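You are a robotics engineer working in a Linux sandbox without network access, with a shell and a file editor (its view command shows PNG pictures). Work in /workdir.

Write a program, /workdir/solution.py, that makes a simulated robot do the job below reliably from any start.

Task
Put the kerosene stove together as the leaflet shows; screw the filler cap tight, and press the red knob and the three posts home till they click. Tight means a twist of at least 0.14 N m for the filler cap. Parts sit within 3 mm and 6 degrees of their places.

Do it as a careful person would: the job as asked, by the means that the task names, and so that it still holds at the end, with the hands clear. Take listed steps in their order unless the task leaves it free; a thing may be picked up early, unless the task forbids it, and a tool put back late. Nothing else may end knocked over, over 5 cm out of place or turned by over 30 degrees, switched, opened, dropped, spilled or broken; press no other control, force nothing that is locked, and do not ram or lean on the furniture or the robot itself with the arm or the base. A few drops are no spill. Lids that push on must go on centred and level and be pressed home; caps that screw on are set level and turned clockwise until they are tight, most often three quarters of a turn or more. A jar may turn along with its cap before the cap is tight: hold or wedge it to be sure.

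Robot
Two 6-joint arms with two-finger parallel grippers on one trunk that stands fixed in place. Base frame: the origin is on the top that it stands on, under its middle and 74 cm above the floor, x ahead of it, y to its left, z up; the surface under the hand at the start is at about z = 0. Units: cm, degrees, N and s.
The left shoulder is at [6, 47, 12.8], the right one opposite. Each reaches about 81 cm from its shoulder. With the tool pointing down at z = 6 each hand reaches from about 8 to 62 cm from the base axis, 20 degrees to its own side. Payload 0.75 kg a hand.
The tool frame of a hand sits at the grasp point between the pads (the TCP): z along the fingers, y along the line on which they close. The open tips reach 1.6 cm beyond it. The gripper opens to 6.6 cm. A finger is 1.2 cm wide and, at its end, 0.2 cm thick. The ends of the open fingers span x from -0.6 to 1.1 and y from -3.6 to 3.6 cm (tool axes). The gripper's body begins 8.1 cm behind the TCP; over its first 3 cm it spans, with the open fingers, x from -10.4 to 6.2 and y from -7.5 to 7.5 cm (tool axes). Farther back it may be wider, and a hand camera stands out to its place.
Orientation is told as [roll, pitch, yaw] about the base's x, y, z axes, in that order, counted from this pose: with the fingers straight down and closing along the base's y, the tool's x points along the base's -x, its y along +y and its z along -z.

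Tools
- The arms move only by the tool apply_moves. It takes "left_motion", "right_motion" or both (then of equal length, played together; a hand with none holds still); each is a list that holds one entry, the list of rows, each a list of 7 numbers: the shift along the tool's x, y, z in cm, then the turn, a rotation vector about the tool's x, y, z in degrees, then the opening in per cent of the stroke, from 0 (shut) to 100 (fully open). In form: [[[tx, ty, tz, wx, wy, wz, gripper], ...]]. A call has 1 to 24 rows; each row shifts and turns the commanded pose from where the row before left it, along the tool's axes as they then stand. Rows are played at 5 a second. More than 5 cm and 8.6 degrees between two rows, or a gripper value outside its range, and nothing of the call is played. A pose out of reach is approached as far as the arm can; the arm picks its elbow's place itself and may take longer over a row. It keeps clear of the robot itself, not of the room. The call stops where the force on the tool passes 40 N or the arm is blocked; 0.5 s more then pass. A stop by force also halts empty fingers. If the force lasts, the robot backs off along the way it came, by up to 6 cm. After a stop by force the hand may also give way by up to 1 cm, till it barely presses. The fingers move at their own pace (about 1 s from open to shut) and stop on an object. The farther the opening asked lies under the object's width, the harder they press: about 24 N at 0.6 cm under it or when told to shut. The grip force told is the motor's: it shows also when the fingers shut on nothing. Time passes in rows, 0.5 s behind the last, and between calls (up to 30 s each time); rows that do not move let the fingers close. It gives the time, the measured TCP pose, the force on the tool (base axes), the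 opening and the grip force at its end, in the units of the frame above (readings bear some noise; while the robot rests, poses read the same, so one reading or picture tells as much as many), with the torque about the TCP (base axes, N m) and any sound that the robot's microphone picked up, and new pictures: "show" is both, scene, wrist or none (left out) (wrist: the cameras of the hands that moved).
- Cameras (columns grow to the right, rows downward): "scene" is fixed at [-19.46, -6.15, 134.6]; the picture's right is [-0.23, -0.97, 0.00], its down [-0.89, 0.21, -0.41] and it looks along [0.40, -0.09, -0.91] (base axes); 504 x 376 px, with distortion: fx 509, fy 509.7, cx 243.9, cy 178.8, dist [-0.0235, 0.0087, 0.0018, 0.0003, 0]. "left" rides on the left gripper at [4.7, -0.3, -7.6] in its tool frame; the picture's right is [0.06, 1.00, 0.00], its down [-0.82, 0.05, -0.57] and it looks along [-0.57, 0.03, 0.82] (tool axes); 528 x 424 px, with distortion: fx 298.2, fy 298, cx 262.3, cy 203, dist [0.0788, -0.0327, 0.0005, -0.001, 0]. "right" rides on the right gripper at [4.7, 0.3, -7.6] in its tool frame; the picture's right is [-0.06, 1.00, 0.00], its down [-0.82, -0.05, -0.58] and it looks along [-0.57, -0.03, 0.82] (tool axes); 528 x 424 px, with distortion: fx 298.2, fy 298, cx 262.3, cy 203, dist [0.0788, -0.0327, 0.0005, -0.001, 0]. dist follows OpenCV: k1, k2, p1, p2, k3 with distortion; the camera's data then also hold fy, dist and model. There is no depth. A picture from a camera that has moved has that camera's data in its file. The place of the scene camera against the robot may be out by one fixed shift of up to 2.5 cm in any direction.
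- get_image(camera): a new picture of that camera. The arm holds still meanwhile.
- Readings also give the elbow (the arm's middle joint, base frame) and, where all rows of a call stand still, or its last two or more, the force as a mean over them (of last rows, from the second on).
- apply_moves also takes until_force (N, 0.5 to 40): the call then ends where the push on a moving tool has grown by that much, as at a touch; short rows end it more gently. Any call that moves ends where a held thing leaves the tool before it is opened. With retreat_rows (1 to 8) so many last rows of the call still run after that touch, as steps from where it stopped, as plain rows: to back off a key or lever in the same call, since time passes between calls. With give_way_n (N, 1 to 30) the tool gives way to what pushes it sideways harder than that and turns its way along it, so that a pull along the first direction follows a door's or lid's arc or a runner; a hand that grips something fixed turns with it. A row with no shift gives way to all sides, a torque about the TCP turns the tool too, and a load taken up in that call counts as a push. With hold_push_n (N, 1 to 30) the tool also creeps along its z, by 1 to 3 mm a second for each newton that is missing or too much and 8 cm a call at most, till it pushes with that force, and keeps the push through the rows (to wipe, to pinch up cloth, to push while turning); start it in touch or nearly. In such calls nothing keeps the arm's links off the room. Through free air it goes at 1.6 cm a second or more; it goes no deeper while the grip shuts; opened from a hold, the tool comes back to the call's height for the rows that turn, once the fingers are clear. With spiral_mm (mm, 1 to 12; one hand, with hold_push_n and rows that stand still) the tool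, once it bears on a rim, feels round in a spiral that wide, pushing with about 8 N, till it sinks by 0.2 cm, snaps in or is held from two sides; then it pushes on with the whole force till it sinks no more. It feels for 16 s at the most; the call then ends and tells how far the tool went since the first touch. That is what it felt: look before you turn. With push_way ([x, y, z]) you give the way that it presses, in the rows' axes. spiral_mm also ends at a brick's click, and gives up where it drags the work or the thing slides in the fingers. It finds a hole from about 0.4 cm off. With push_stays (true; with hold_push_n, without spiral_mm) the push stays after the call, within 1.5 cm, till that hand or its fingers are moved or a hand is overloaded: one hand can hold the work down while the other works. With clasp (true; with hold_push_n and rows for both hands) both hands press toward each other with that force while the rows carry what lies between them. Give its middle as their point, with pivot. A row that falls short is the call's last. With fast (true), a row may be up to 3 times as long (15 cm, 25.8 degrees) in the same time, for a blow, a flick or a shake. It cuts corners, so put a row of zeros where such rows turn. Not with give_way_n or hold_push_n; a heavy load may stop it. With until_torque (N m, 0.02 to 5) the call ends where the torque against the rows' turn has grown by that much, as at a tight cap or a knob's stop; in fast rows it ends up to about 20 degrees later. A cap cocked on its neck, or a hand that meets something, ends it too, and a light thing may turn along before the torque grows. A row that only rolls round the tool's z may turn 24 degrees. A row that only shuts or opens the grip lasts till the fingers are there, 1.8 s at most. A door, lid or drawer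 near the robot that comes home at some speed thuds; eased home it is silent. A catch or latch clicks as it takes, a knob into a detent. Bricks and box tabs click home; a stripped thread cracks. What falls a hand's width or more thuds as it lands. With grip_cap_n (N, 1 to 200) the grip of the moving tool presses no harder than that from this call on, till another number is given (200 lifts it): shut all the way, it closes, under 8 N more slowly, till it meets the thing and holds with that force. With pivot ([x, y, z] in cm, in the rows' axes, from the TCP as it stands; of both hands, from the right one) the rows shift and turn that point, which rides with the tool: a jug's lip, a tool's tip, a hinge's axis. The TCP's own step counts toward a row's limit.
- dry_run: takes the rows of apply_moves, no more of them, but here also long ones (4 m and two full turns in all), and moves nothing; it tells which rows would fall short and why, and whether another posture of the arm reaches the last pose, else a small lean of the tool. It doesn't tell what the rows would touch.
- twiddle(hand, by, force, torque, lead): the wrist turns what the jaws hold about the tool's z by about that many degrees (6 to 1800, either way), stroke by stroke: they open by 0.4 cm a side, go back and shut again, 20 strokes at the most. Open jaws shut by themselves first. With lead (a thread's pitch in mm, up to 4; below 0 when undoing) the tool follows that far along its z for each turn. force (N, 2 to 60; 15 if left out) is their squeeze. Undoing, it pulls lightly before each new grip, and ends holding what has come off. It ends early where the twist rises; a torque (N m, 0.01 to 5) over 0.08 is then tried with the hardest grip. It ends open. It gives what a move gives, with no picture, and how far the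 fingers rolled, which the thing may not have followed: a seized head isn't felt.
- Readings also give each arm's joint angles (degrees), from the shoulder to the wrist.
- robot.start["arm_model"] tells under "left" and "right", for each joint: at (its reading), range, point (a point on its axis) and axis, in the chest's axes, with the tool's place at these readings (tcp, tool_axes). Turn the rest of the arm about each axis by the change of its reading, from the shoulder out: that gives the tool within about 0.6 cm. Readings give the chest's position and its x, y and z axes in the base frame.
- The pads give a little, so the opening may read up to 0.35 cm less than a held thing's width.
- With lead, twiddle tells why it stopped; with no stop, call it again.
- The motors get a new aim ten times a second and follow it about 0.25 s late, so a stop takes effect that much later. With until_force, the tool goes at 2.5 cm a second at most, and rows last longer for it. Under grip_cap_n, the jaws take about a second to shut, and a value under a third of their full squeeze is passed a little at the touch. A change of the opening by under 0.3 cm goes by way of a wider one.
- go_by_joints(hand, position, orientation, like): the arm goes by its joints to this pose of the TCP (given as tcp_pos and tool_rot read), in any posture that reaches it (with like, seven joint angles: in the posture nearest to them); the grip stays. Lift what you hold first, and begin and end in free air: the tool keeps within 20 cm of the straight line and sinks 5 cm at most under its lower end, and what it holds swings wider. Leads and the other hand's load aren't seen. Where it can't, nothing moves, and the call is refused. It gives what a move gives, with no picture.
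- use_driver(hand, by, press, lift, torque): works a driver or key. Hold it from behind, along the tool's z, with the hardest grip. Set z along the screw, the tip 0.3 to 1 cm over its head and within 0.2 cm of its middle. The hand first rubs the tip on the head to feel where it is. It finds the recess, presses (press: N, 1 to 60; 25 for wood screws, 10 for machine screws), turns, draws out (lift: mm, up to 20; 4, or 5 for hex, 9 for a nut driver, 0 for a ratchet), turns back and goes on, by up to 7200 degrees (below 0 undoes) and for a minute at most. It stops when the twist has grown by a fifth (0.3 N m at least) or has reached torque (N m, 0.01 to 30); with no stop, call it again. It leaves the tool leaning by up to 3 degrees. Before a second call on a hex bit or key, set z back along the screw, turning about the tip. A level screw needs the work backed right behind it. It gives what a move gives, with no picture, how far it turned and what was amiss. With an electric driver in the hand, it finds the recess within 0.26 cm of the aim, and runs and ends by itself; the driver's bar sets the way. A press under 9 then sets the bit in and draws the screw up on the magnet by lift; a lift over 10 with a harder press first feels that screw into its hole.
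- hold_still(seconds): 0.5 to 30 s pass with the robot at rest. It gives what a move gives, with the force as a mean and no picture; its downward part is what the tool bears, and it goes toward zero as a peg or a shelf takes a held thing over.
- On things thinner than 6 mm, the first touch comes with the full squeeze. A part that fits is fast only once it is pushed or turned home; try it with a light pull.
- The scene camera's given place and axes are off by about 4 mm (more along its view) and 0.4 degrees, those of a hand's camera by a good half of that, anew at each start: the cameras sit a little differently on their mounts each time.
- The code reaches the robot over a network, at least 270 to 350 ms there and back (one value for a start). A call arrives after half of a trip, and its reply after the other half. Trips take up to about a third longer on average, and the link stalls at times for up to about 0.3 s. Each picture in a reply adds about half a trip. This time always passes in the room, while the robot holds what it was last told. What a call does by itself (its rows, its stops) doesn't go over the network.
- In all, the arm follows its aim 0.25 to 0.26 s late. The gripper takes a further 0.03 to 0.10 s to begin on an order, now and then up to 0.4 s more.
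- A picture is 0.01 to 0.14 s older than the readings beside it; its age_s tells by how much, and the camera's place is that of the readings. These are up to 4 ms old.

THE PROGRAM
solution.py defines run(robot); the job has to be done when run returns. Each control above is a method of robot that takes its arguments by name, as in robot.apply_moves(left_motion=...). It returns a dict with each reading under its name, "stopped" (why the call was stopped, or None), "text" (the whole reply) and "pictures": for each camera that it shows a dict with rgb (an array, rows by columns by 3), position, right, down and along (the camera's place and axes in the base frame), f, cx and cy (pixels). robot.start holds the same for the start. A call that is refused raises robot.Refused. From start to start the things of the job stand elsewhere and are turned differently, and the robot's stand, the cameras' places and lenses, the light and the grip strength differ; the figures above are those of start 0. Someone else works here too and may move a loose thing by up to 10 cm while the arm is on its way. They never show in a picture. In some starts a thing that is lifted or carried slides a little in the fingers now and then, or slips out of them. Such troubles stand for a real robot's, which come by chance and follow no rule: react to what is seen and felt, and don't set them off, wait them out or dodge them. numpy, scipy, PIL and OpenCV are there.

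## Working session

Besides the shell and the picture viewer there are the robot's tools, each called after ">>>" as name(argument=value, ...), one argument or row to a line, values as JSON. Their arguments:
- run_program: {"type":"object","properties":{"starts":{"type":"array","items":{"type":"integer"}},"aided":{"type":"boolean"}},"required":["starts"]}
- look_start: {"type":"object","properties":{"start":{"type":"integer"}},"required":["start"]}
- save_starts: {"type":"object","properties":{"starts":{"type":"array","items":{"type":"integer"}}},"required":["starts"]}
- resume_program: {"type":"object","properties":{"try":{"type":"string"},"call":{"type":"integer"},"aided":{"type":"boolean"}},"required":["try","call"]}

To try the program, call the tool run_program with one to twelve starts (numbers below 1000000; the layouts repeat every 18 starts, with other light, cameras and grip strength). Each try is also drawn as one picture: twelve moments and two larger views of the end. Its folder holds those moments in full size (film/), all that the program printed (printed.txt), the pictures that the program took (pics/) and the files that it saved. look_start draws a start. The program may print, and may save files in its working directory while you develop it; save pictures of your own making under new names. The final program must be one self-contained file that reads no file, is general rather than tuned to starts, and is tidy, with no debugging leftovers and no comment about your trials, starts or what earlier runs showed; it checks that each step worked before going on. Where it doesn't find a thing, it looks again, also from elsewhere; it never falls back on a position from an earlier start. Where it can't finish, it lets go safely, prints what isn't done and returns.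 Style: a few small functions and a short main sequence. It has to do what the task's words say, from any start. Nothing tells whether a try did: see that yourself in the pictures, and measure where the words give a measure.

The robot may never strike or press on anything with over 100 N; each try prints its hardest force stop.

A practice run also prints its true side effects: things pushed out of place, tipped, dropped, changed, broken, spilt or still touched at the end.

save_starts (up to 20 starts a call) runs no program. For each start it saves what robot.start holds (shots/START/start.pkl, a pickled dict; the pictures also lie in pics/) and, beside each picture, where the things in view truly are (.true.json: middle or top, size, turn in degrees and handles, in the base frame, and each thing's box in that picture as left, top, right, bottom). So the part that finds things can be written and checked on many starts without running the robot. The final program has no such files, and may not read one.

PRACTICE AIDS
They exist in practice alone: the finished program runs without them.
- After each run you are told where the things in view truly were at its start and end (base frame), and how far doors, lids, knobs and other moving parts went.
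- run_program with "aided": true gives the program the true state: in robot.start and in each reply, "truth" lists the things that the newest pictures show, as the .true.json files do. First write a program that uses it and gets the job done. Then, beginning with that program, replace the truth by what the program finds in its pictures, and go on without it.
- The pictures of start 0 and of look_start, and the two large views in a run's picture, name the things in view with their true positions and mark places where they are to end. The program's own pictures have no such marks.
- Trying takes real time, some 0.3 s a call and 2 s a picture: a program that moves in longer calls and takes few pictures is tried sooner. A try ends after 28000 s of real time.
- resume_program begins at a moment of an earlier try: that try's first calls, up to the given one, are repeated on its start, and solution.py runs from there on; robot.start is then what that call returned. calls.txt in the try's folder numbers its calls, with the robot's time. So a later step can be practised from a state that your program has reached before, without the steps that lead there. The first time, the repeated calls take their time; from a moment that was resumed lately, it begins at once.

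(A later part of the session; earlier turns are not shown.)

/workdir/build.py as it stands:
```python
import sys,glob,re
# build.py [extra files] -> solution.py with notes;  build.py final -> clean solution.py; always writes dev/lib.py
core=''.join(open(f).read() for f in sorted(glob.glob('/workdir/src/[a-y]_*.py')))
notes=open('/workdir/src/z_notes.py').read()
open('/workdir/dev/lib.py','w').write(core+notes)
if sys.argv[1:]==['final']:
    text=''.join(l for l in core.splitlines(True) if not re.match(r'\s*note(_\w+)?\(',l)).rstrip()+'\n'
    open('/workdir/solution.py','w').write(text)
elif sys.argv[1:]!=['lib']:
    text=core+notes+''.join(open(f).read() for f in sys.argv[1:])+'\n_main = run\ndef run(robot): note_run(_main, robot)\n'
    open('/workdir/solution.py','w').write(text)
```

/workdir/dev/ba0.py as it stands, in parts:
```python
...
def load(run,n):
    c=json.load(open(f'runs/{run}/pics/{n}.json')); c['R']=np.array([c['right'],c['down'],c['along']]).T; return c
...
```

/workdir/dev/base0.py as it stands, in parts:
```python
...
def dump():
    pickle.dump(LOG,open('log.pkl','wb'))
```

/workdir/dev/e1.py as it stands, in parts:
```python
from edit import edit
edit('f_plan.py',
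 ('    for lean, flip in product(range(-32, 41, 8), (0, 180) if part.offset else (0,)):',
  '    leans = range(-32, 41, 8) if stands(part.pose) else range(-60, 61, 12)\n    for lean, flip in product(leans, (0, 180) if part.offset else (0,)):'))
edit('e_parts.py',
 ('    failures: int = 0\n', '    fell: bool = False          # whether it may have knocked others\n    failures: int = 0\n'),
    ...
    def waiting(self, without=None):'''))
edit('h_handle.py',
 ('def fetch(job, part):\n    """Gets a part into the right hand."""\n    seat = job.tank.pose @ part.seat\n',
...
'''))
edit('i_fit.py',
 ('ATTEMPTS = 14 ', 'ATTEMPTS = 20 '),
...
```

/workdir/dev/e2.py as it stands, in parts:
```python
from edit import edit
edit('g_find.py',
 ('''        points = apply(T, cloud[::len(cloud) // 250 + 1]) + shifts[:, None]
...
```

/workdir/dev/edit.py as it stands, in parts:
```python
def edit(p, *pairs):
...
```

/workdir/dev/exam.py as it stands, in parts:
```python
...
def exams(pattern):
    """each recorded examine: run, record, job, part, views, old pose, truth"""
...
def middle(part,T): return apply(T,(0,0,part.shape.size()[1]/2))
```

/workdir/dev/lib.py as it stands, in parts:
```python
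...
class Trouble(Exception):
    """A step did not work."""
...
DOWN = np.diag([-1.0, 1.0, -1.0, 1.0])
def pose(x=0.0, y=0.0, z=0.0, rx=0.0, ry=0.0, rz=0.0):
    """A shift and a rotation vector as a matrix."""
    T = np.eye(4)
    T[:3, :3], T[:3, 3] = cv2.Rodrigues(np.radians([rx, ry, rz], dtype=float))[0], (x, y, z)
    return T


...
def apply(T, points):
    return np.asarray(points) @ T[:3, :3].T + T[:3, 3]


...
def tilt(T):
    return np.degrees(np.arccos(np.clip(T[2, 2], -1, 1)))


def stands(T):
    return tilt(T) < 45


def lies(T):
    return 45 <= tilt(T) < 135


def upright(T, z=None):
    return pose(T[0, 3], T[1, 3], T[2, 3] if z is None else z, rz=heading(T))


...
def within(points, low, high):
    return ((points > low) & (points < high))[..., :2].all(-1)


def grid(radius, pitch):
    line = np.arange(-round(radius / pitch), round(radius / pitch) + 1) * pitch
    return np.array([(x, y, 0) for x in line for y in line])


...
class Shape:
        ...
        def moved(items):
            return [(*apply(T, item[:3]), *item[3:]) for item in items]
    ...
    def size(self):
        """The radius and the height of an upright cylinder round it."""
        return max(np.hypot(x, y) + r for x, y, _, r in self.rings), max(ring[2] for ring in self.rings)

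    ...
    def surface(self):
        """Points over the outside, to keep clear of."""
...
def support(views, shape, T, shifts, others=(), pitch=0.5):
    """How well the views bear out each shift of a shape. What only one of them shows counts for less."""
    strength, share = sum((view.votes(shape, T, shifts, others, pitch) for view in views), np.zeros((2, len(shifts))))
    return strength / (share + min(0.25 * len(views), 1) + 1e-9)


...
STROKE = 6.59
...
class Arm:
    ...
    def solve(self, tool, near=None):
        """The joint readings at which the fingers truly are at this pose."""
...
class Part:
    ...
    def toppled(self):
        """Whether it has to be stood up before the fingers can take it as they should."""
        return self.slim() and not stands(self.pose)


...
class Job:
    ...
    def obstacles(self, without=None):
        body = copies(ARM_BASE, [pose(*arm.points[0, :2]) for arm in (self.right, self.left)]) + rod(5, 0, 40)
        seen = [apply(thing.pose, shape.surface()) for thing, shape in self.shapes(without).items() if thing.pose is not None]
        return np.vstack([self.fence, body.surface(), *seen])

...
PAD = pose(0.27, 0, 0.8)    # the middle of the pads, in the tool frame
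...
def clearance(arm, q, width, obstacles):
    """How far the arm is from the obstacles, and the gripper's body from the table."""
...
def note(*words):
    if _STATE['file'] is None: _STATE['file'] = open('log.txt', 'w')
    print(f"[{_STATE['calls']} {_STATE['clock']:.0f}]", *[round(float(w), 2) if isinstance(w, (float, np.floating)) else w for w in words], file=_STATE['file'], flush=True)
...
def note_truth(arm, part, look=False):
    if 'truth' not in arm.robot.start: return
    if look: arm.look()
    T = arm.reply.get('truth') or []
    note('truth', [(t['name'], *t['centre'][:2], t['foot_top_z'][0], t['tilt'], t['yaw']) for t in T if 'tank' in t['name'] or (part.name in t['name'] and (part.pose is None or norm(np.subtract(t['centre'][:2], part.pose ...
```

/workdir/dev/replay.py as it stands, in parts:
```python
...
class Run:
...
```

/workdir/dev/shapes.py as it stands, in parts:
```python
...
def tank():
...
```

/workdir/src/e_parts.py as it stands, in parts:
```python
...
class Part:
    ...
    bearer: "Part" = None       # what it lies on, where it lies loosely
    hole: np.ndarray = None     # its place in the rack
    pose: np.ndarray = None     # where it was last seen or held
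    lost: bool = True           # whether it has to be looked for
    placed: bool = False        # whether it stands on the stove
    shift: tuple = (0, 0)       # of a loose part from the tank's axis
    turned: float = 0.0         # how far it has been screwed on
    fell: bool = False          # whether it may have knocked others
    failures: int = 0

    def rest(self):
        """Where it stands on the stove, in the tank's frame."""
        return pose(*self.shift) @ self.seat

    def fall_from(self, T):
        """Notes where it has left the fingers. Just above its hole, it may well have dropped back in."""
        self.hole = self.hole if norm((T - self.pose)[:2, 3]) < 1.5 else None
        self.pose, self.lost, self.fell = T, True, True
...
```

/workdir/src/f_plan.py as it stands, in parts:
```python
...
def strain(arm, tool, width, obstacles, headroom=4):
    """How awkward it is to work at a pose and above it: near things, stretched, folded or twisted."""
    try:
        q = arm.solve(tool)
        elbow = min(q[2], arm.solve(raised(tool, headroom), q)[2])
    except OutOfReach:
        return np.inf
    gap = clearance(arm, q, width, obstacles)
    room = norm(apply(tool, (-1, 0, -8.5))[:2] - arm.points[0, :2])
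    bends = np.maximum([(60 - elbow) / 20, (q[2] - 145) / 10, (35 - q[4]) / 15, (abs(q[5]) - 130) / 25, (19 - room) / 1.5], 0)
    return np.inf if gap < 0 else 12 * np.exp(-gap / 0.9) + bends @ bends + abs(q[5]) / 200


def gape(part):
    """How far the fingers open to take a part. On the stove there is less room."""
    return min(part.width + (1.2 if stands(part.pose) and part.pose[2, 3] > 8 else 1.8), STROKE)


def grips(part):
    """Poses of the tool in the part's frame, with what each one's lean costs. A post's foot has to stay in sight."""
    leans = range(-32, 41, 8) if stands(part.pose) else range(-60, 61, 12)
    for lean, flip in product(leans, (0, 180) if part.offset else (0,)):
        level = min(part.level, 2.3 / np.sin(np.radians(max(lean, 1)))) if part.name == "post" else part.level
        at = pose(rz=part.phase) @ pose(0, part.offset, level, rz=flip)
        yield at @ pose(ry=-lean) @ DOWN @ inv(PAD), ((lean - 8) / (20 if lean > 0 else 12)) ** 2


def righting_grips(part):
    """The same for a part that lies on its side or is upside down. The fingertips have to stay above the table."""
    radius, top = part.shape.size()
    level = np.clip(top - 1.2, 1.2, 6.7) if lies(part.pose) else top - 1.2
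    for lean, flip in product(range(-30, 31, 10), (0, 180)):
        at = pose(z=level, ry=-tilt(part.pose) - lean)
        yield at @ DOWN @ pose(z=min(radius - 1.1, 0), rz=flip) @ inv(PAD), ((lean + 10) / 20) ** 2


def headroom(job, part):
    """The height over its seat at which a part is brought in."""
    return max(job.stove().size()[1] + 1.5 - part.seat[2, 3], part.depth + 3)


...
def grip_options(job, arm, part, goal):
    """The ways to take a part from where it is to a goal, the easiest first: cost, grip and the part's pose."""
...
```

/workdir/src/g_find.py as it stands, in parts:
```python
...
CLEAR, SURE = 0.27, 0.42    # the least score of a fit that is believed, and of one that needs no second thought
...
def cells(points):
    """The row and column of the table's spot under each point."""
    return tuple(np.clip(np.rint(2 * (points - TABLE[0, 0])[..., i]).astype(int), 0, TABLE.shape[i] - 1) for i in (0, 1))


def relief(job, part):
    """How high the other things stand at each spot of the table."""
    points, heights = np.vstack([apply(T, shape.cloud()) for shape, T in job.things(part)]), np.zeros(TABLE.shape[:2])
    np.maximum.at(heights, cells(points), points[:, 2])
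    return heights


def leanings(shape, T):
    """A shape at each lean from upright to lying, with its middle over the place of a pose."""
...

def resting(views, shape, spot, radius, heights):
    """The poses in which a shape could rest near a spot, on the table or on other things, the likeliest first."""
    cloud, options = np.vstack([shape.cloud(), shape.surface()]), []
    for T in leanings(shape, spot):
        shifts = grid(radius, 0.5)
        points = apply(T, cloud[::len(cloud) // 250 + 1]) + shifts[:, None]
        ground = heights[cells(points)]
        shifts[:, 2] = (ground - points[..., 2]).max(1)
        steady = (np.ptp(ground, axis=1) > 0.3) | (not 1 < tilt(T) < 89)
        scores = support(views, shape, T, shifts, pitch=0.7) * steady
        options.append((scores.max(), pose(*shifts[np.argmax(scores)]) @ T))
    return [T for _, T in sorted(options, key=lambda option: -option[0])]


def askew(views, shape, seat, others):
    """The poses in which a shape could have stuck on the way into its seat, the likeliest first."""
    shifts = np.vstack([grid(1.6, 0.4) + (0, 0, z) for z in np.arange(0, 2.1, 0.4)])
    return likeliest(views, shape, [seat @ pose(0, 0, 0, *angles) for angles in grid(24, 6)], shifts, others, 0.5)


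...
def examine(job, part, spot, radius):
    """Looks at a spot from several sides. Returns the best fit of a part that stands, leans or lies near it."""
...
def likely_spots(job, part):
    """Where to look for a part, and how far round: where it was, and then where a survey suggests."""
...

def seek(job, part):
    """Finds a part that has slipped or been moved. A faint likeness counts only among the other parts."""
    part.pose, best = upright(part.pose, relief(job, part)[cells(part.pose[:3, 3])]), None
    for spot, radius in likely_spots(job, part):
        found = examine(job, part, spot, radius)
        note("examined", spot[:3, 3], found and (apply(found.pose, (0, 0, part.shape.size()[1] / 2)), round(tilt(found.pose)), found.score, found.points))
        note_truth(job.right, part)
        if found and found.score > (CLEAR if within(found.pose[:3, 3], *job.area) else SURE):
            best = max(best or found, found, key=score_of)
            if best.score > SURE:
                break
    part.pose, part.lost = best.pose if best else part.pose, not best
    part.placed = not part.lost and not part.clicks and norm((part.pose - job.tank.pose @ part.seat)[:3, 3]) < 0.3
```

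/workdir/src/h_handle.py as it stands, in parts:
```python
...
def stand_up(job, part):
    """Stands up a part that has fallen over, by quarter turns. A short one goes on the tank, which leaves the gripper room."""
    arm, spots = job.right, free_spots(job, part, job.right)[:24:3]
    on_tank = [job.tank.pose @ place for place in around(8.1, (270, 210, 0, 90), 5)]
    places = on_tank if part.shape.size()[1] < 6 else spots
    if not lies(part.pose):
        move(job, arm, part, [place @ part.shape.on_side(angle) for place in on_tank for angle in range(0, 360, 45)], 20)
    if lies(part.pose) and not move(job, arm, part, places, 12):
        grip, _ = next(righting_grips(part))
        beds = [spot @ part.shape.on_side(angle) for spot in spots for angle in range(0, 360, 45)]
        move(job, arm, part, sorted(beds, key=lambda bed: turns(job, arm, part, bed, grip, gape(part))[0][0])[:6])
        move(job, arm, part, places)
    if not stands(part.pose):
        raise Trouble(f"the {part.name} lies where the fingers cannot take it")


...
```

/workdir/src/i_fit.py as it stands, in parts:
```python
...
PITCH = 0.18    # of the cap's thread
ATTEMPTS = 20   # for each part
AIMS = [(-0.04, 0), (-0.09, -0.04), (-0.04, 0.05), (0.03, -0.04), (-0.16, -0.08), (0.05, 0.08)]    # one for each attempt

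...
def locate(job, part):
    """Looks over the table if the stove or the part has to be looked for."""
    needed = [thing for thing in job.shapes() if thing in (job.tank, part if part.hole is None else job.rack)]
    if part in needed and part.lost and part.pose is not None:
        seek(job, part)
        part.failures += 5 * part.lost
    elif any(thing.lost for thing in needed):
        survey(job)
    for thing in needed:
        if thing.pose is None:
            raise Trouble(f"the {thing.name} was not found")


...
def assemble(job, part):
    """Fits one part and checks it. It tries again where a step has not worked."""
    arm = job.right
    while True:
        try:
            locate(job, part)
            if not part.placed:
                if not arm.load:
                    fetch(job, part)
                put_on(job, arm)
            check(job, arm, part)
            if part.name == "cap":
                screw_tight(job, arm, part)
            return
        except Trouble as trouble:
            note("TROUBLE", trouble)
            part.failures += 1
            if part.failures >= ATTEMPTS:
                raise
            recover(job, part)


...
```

View /workdir/v/a.png

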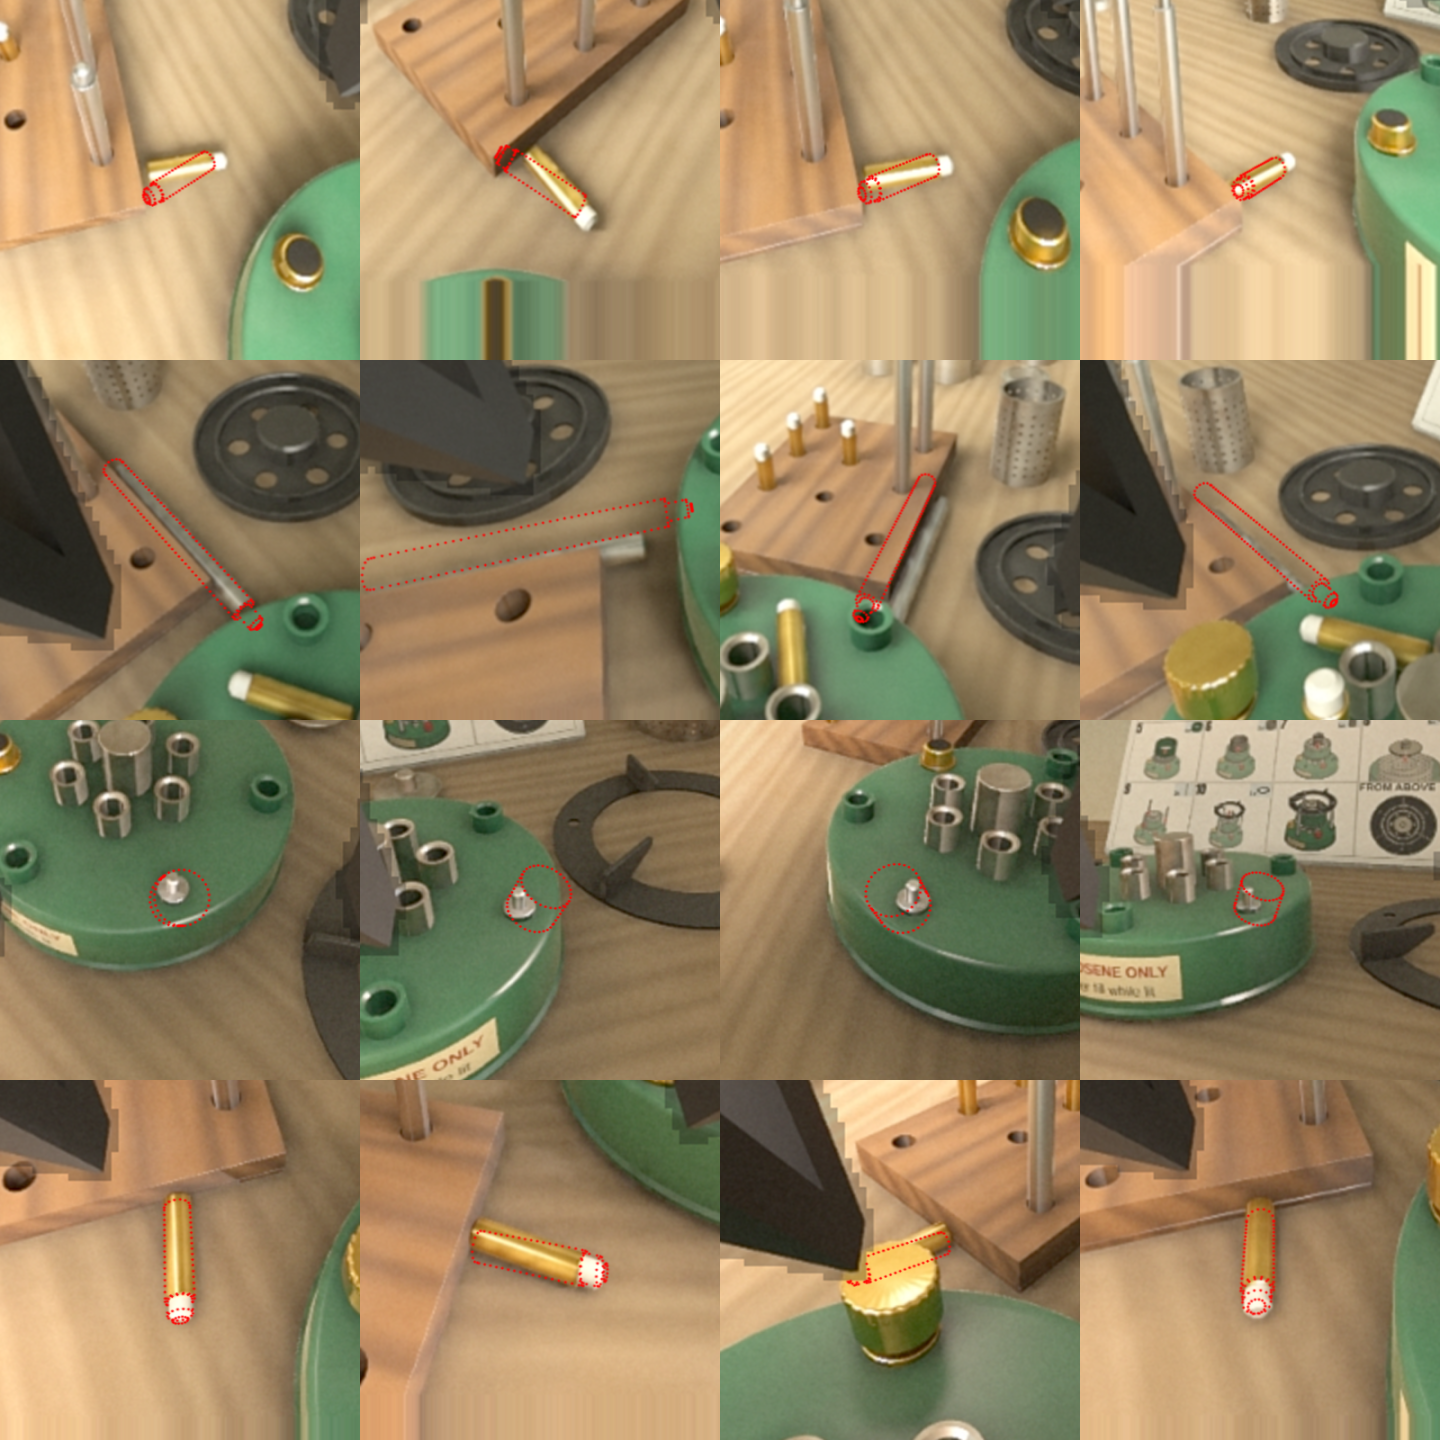

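```bash
cd /workdir/dev && cat > e3.py <<'EOF'
from edit import edit
edit('g_find.py',
 (('def resting(', 'def askew('), '''def resting(views, shape, spot, radius, heights):
    """The poses in which a shape could rest near a spot, on or close beside other things, the likeliest first."""
    cloud, level, options = np.vstack([shape.cloud(), shape.surface()]), grid(radius, 0.5), []
    for T, rests_on in product(leanings(shape, spot), (heights, cv2.erode(heights, np.ones((5, 5))))):
        points = apply(T, cloud[::len(cloud) // 250 + 1]) + level[:, None]
        ground = rests_on[cells(points)]
        shifts = np.c_[level[:, :2], (ground - points[..., 2]).max(1)]
        if 1 < tilt(T) < 89:
            shifts = shifts[(np.ptp(ground, axis=1) > 0.3) & (rests_on is heights)]
        if len(shifts):
            scores = support(views, shape, T, shifts, pitch=0.7)
            options.append((scores.max(), pose(*shifts[np.argmax(scores)]) @ T))
    return [T for _, T in sorted(options, key=lambda option: -option[0])]


'''),
 (('def seek(', ''), '''def seek(job, part):
    """Finds a part that has slipped or been moved. Once that has failed, a fainter likeness will do among the other parts."""
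    part.pose = upright(part.pose, relief(job, part)[cells(part.pose[:3, 3])])
    for spot, radius in likely_spots(job, part):
        found = examine(job, part, spot, radius)
        note("examined", spot[:3, 3], found and (apply(found.pose, (0, 0, part.shape.size()[1] / 2)), round(tilt(found.pose)), found.score, found.points))
        note_truth(job.right, part)
        if found and found.score > SURE - 0.05 * part.misses * within(found.pose[:3, 3], *job.area):
            part.pose, part.lost = found.pose, False
            part.placed = not part.clicks and norm((part.pose - job.tank.pose @ part.seat)[:3, 3]) < 0.3
            return
    part.lost, part.misses = True, part.misses + 1
    raise Trouble(f"the {part.name} was not found")
'''))
edit('e_parts.py', ('    failures: int = 0\n', '    failures: int = 0           # of any step\n    misses: int = 0             # of the search for it\n'))
edit('i_fit.py', ('        part.failures += 5 * part.lost\n', ''),
 ('            if part.failures >= ATTEMPTS:', '            if part.failures == ATTEMPTS or part.misses == SEARCHES:'),
 ('ATTEMPTS = 20   # for each part\n', 'ATTEMPTS, SEARCHES = 20, 3     # for each part\n'))
EOF
python3 e3.py && python3 ../build.py lib && cat > t47.py <<'EOF'
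from exam import *
import time
lib.note_data=lambda *a,**k:None
out=[]
for r,ex,job,part,views,old,truth,score in exams(sys.argv[1]):
    if (int(r.dir[-2:]),ex['call']) not in eval(sys.argv[2]): continue
    lib.look_about=lambda *a:views; t=time.time()
    f=examine(job,part,ex['spot'],ex['radius'])
    def err(T):
        if not truth: return ''
        c,tl=min(truth,key=lambda t:norm(t[0]-middle(part,T))); return f'err {norm(c-middle(part,T)):.1f}/{tl}'
    print(r.dir[-7:],ex['call'],part.name,ex['radius'],'| old',score,round(tilt(old)),err(old),'| new',f'{f.score:.2f}',f.points,round(tilt(f.pose)),middle(part,f.pose),err(f.pose),f'{time.time()-t:.0f}s',flush=True)
    out.append((os.path.basename(r.dir),ex['call'],ex['part'],f.pose,[t.pose for t in (job.tank,job.rack)]))
pickle.dump(out,open(sys.argv[3],'wb'))
EOF
python3 t47.py '039*1[1-3]' '((11,191),(11,310),(11,598),(12,804),(12,1016),(13,138),(13,292),(13,493))' /tmp/a.pkl > /tmp/a.txt & python3 t47.py '039*1[4-6]' '((14,225),(14,267),(14,317),(15,514),(15,557),(16,239))' /tmp/b.pkl > /tmp/b.txt; wait; cat /tmp/a.txt /tmp/b.txt
```

```text
start11 191 cap 8 | old 0.47 67  | new 0.47 325 179 [20.07 -8.46  1.05]  9s
start11 310 tube 2.5 | old 0.41 88 err 1.7/90 | new 0.42 288 88 [ 25.51 -11.51   0.69] err 1.7/90 5s
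start11 598 post 8 | old 0.44 90 err 1.5/90 | new 0.44 358 90 [ 22.79 -15.22   0.63] err 1.5/90 21s
start12 804 cap 8 | old 0.59 88 err 0.7/90 | new 0.59 313 88 [ 29.34 -33.2    6.49] err 0.7/90 5s
start12 1016 tube 2.5 | old 0.49 89 err 0.8/90 | new 0.51 217 89 [24.32 -9.04  2.88] err 0.8/90 5s
start13 138 cap 8 | old 0.40 44  | new 0.59 364 177 [ 26.83 -17.01   5.9 ]  8s
start13 292 tube 8 | old 0.34 69 err 1.9/90 | new 0.50 316 90 [26.02 -3.65  0.77] err 0.8/90 7s
start13 493 post 8 | old 0.46 88 err 0.6/90 | new 0.47 352 88 [29.85 -7.44  0.51] err 0.6/90 17s
start14 225 tube 8 | old 0.54 89 err 0.8/90 | new 0.54 264 89 [ 33.53 -12.66   5.61] err 0.8/90 12s
start14 267 tube 8 | old 0.43 18 err 0.9/0 | new 0.50 367 4 [29.47 -3.19  4.76] err 0.7/0 7s
start14 317 post 8 | old 0.33 89 err 3.9/90 | new 0.24 447 97 [35.05 -1.55  4.22] err 4.2/90 21s
start15 514 tube 8 | old 0.42 77 err 0.6/90 | new 0.49 298 90 [23.62 -6.84  0.58] err 0.6/90 7s
start15 557 post 8 | old 0.65 90 err 0.6/90 | new 0.65 416 90 [35.47 -1.43  0.63] err 0.6/90 21s
start16 239 tube 2.5 | old 0.49 90 err 0.1/90 | new 0.50 351 89 [23.38 -6.76  0.61] err 0.1/90 4s
```

```bash
cd /workdir/dev && cat > t48.py <<'EOF'
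from replay import *
import time
cases=pickle.load(open('/tmp/a.pkl','rb'))+pickle.load(open('/tmp/b.pkl','rb'))
def grips_(part,levels,leans):
    radius, top = part.shape.size()
    base = np.clip(top - 1.2, 1.2, 6.7) if lies(part.pose) else top - 1.2
    for dl,lean, flip in product(levels,leans, (0, 180)):
        level=np.clip(base+dl,0.9,top-0.9)
        yield pose(z=level, ry=-tilt(part.pose) - lean) @ DOWN @ pose(z=min(radius - 1.1, 0), rz=flip) @ inv(PAD),(round(level,1),lean,flip)
for name,call,k,T,(tank,rack) in cases:
    job=Run(name).job(call); part=job.parts[k]; part.pose,part.hole,part.lost=T,None,False; job.tank.pose,job.rack.pose=tank,rack
    if stands(T): continue
    arm=job.right; obs=job.obstacles(part); out=[]
    for levels,leans,extra in (((0,),range(-30,31,10),1.8),((0,),range(-30,31,10),1.0),((0,-2.5,2.5),range(-45,46,15),1.0),((0,-2.5,2.5,-5,5),range(-45,46,15),1.0)):
        best=[]
        for grip,label in grips_(part,levels,leans):
            for a in (0,) if lies(T) else range(0,360,15):
                try: best.append((round(clearance(arm,arm.solve(T@pose(rz=a)@grip),part.width+extra,obs),2),label))
                except OutOfReach: pass
        out.append(max(best,default=None))
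    print(name[-7:],call,part.name,round(tilt(T)),*[f'{g:5.2f} {l[0]:.1f},{l[1]},{l[2]}  ' for g,l in out],flush=True)
EOF
python3 t48.py
```

```text
start11 191 cap 179  5.00 0.9,30,0    5.05 0.9,30,0    5.07 0.9,15,0    5.07 0.9,15,0  
start11 310 tube 88  1.42 3.9,-30,180    1.42 3.9,-30,180    1.51 4.2,-30,180    1.51 4.2,-30,180  
start11 598 post 90 -0.67 6.7,30,180   -0.48 6.7,30,180    3.45 4.2,30,180    4.96 1.7,30,0  
start12 804 cap 88  0.26 0.9,-20,180    1.09 0.9,-20,180    1.09 0.9,45,180    1.09 0.9,45,180  
start12 1016 tube 89 -0.35 3.9,-30,180   -0.35 3.9,-30,180    0.44 4.2,-45,180    0.44 4.2,-45,180  
start13 138 cap 177  2.06 0.9,-10,180    2.03 0.9,10,0    1.96 0.9,0,180    1.96 0.9,0,180  
start13 292 tube 90 -0.18 3.9,0,0    0.49 3.9,-10,0    0.12 4.2,0,0    0.12 4.2,0,0  
start13 493 post 88 -0.15 6.7,0,0   -0.29 6.7,0,0   -0.29 6.7,0,0    1.80 1.7,30,0  
start14 225 tube 89  0.66 3.9,0,180    0.77 3.9,0,0    0.78 4.2,0,180    0.78 4.2,0,180  
start14 317 post 97  2.12 6.7,20,0    2.12 6.7,20,0    2.74 4.2,15,0    3.00 1.7,0,180  
start15 514 tube 90 -0.46 3.9,-20,180   -0.46 3.9,-20,180   -0.16 4.2,-15,180   -0.16 4.2,-15,180  
start15 557 post 90  1.07 6.7,10,0    1.07 6.7,10,0    1.37 6.7,15,0    1.37 6.7,15,0  
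start16 239 tube 89 -1.05 3.9,0,180   -1.05 3.9,0,180   -1.05 4.2,0,180   -0.96 0.9,-15,0  
```

```bash
cd /workdir/dev && cat > e4.py <<'EOF'
from edit import edit
edit('f_plan.py',
 (('def gape(', 'def grips('), '''def gape(part):
    """How far the fingers open to take a part. Where it has fallen, or on the stove, there is less room."""
    return min(part.width + (1.2 if part.toppled() or stands(part.pose) and part.pose[2, 3] > 8 else 1.8), STROKE)


'''),
 (('    level = np.clip(top - 1.2, 1.2, 6.7)', 'def headroom('), '''    levels = np.arange(max(top - 1.2, 1.2), 1, -2.5) if lies(part.pose) else [top - 1.2]
    for level, lean, flip in product(levels, (-45, -30, -20, -10, 0, 10, 20, 30), (0, 180)):
        at = pose(z=level, ry=-tilt(part.pose) - lean)
        cost = ((lean + 10) / 20) ** 2 + abs(level - min(levels[0], 7)) / 1.5
        yield at @ DOWN @ pose(z=min(radius - 1.1, 0), rz=flip) @ inv(PAD), cost


'''),
 ('    return np.inf if gap < 0 else', '    return np.inf if gap < -0.5 else'))
edit('h_handle.py',
 ('        grip, _ = next(righting_grips(part))\n', '        grip, _ = min(righting_grips(part), key=lambda option: option[1] + abs(180 - tilt(part.pose @ option[0]) - 30))\n'))
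EOF
python3 e4.py; grep -n "righting_grips" -A3 ../src/h_handle.py; diff <(sed -n '/def righting_grips/,/^def headroom/p' ../src_036/f_plan.py) <(sed -n '/def righting_grips/,/^def headroom/p' ../src/f_plan.py)
```

```text
187:        grip, _ = min(righting_grips(part), key=lambda option: option[1] + abs(180 - tilt(part.pose @ option[0]) - 30))
188-        beds = [spot @ part.shape.on_side(angle) for spot in spots for angle in range(0, 360, 45)]
189-        move(job, arm, part, sorted(beds, key=lambda bed: turns(job, arm, part, bed, grip, gape(part))[0][0])[:6])
190-        move(job, arm, part, places)
4,5c4,5
<     level = np.clip(top - 1.2, 1.2, 6.7) if lies(part.pose) else top - 1.2
<     for lean, flip in product(range(-30, 31, 10), (0, 180)):
---
>     levels = np.arange(max(top - 1.2, 1.2), 1, -2.5) if lies(part.pose) else [top - 1.2]
>     for level, lean, flip in product(levels, (-45, -30, -20, -10, 0, 10, 20, 30), (0, 180)):
7c7,8
<         yield at @ DOWN @ pose(z=min(radius - 1.1, 0), rz=flip) @ inv(PAD), ((lean + 10) / 20) ** 2
---
>         cost = ((lean + 10) / 20) ** 2 + abs(level - min(levels[0], 7)) / 1.5
>         yield at @ DOWN @ pose(z=min(radius - 1.1, 0), rz=flip) @ inv(PAD), cost
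```

```bash
cd /workdir/dev && cat > e5.py <<'EOF'
from edit import edit
edit('f_plan.py',
 (('    levels = np.arange(max(top - 1.2', 'def headroom('), '''    levels = np.arange(max(top - 1.2, 1.2), 1, -2.5) if lies(part.pose) else [top - 1.2]
    levels = sorted(levels, key=lambda level: abs(level - 7))
    for level, lean, flip in product(levels, (-30, -45, -20, -10, 0, 10, 20, 30), (0, 180)):
        at = pose(z=level, ry=-tilt(part.pose) - lean)
        cost = ((lean + 10) / 20) ** 2 + abs(level - levels[0]) / 1.5
        yield at @ DOWN @ pose(z=min(radius - 1.1, 0), rz=flip) @ inv(PAD), cost


'''))
edit('h_handle.py',
 ('        grip, _ = min(righting_grips(part), key=lambda option: option[1] + abs(180 - tilt(part.pose @ option[0]) - 30))\n','        grip, _ = next(righting_grips(part))\n'))
EOF
python3 e5.py; cd ..; cat dev/x8.py; python3 build.py lib; cat > dev/t49.py <<'EOF'
from replay import *
import time
cases=pickle.load(open(sys.argv[1],'rb'))
for name,call,k,T,(tank,rack) in cases:
    job=Run(name).job(call); part=job.parts[k]; part.pose,part.hole,part.lost=T,None,False; job.tank.pose,job.rack.pose=tank,rack
    if stands(T): continue
    steps=[]; t=time.time()
    def move(job,arm,part,places,limit=np.inf):
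        plans=[([o for o in grip_options(job,arm,part,p) if o[0]<limit],p) for p in places]; plans=sorted((p for p in plans if p[0]),key=lambda p:p[0][0][0])
        steps.append((round(plans[0][0][0][0],1),plans[0][1][:3,3].round(),round(tilt(plans[0][1]))) if plans else None)
        if plans: part.pose=plans[0][1]
        return bool(plans)
    lib.move=move
    try: stand_up(job,part); end='ok'
    except Trouble: end='FAIL'
    print(name[-7:],call,part.name,end,steps,f'{time.time()-t:.0f}s',flush=True)
EOF
cd dev; python3 t49.py /tmp/a.pkl > /tmp/a.txt & python3 t49.py /tmp/b.pkl > /tmp/b.txt; wait; cat /tmp/a.txt /tmp/b.txt
```

```text
def resumed(robot, tries):
    import glob
    best = None
    for d in tries:
        for e in pickle.load(open(d + '/log.pkl', 'rb')):
            if 'r' in e and 'right_tcp_pos' in e['r']:
                cost = norm(np.subtract(e['r']['right_tcp_pos'], robot.start['right_tcp_pos'])) + abs(e['r']['clock'] - robot.start['clock']) / 3
                if best is None or cost < best[0]: best = cost, d, e['call']
    cost, d, call = best
    k = max(c for c in (int(os.path.basename(f)[:-4]) for f in glob.glob(d + '/cp/*.pkl')) if c <= call)
    job = restore(robot, f'{d}/cp/{k}.pkl'); note('resumed', d, call, k, cost)
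    for arm in (job.right, job.left): arm.read(robot.start); arm.settle()
    return job
start11 191 cap ok [(np.float64(4.3), array([ 33., -12.,   6.]), 90), (np.float64(6.8), array([ 42., -20.,   5.]), 0)] 51s
start11 310 tube ok [(np.float64(4.5), array([ 34., -28.,   5.]), 0)] 4s
start11 598 post ok [None, (np.float64(5.6), array([ 21., -33.,   1.]), 90), (np.float64(1.7), array([ 16., -20.,   0.]), 0)] 80s
start12 804 cap ok [None, (np.float64(5.8), array([ 25., -43.,   1.]), 90), (np.float64(3.8), array([ 33., -37.,   5.]), 0)] 11s
start12 1016 tube ok [None, (np.float64(20.9), array([ 19., -24.,   1.]), 90), (np.float64(1.7), array([ 41., -29.,   5.]), 0)] 14s
start13 138 cap ok [(np.float64(5.9), array([ 32., -27.,   6.]), 90), None, (np.float64(22.7), array([ 15., -29.,   1.]), 90), (np.float64(4.6), array([ 32., -26.,   5.]), 0)] 53s
start13 292 tube ok [(np.float64(10.5), array([ 40., -18.,   5.]), 0)] 2s
start13 493 post ok [None, (np.float64(15.1), array([ 25., -35.,   1.]), 90), (np.float64(2.5), array([ 16., -24.,   0.]), 0)] 69s
start14 225 tube ok [(np.float64(8.5), array([ 25., -22.,   5.]), 0)] 8s
start14 317 post ok [None, (np.float64(4.7), array([ 15., -27.,   1.]), 90), (np.float64(2.3), array([ 16., -26.,   0.]), 0)] 89s
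start15 514 tube ok [None, (np.float64(21.0), array([ 19., -26.,   1.]), 90), (np.float64(1.5), array([ 41., -19.,   5.]), 0)] 13s
start15 557 post ok [None, (np.float64(6.0), array([ 21., -33.,   1.]), 90), (np.float64(1.7), array([ 16., -20.,   0.]), 0)] 78s
start16 239 tube FAIL [None, None, None] 3s
```

```bash
cd /workdir && python3 build.py && cp -r src src_040
```

```text
(no output)
```

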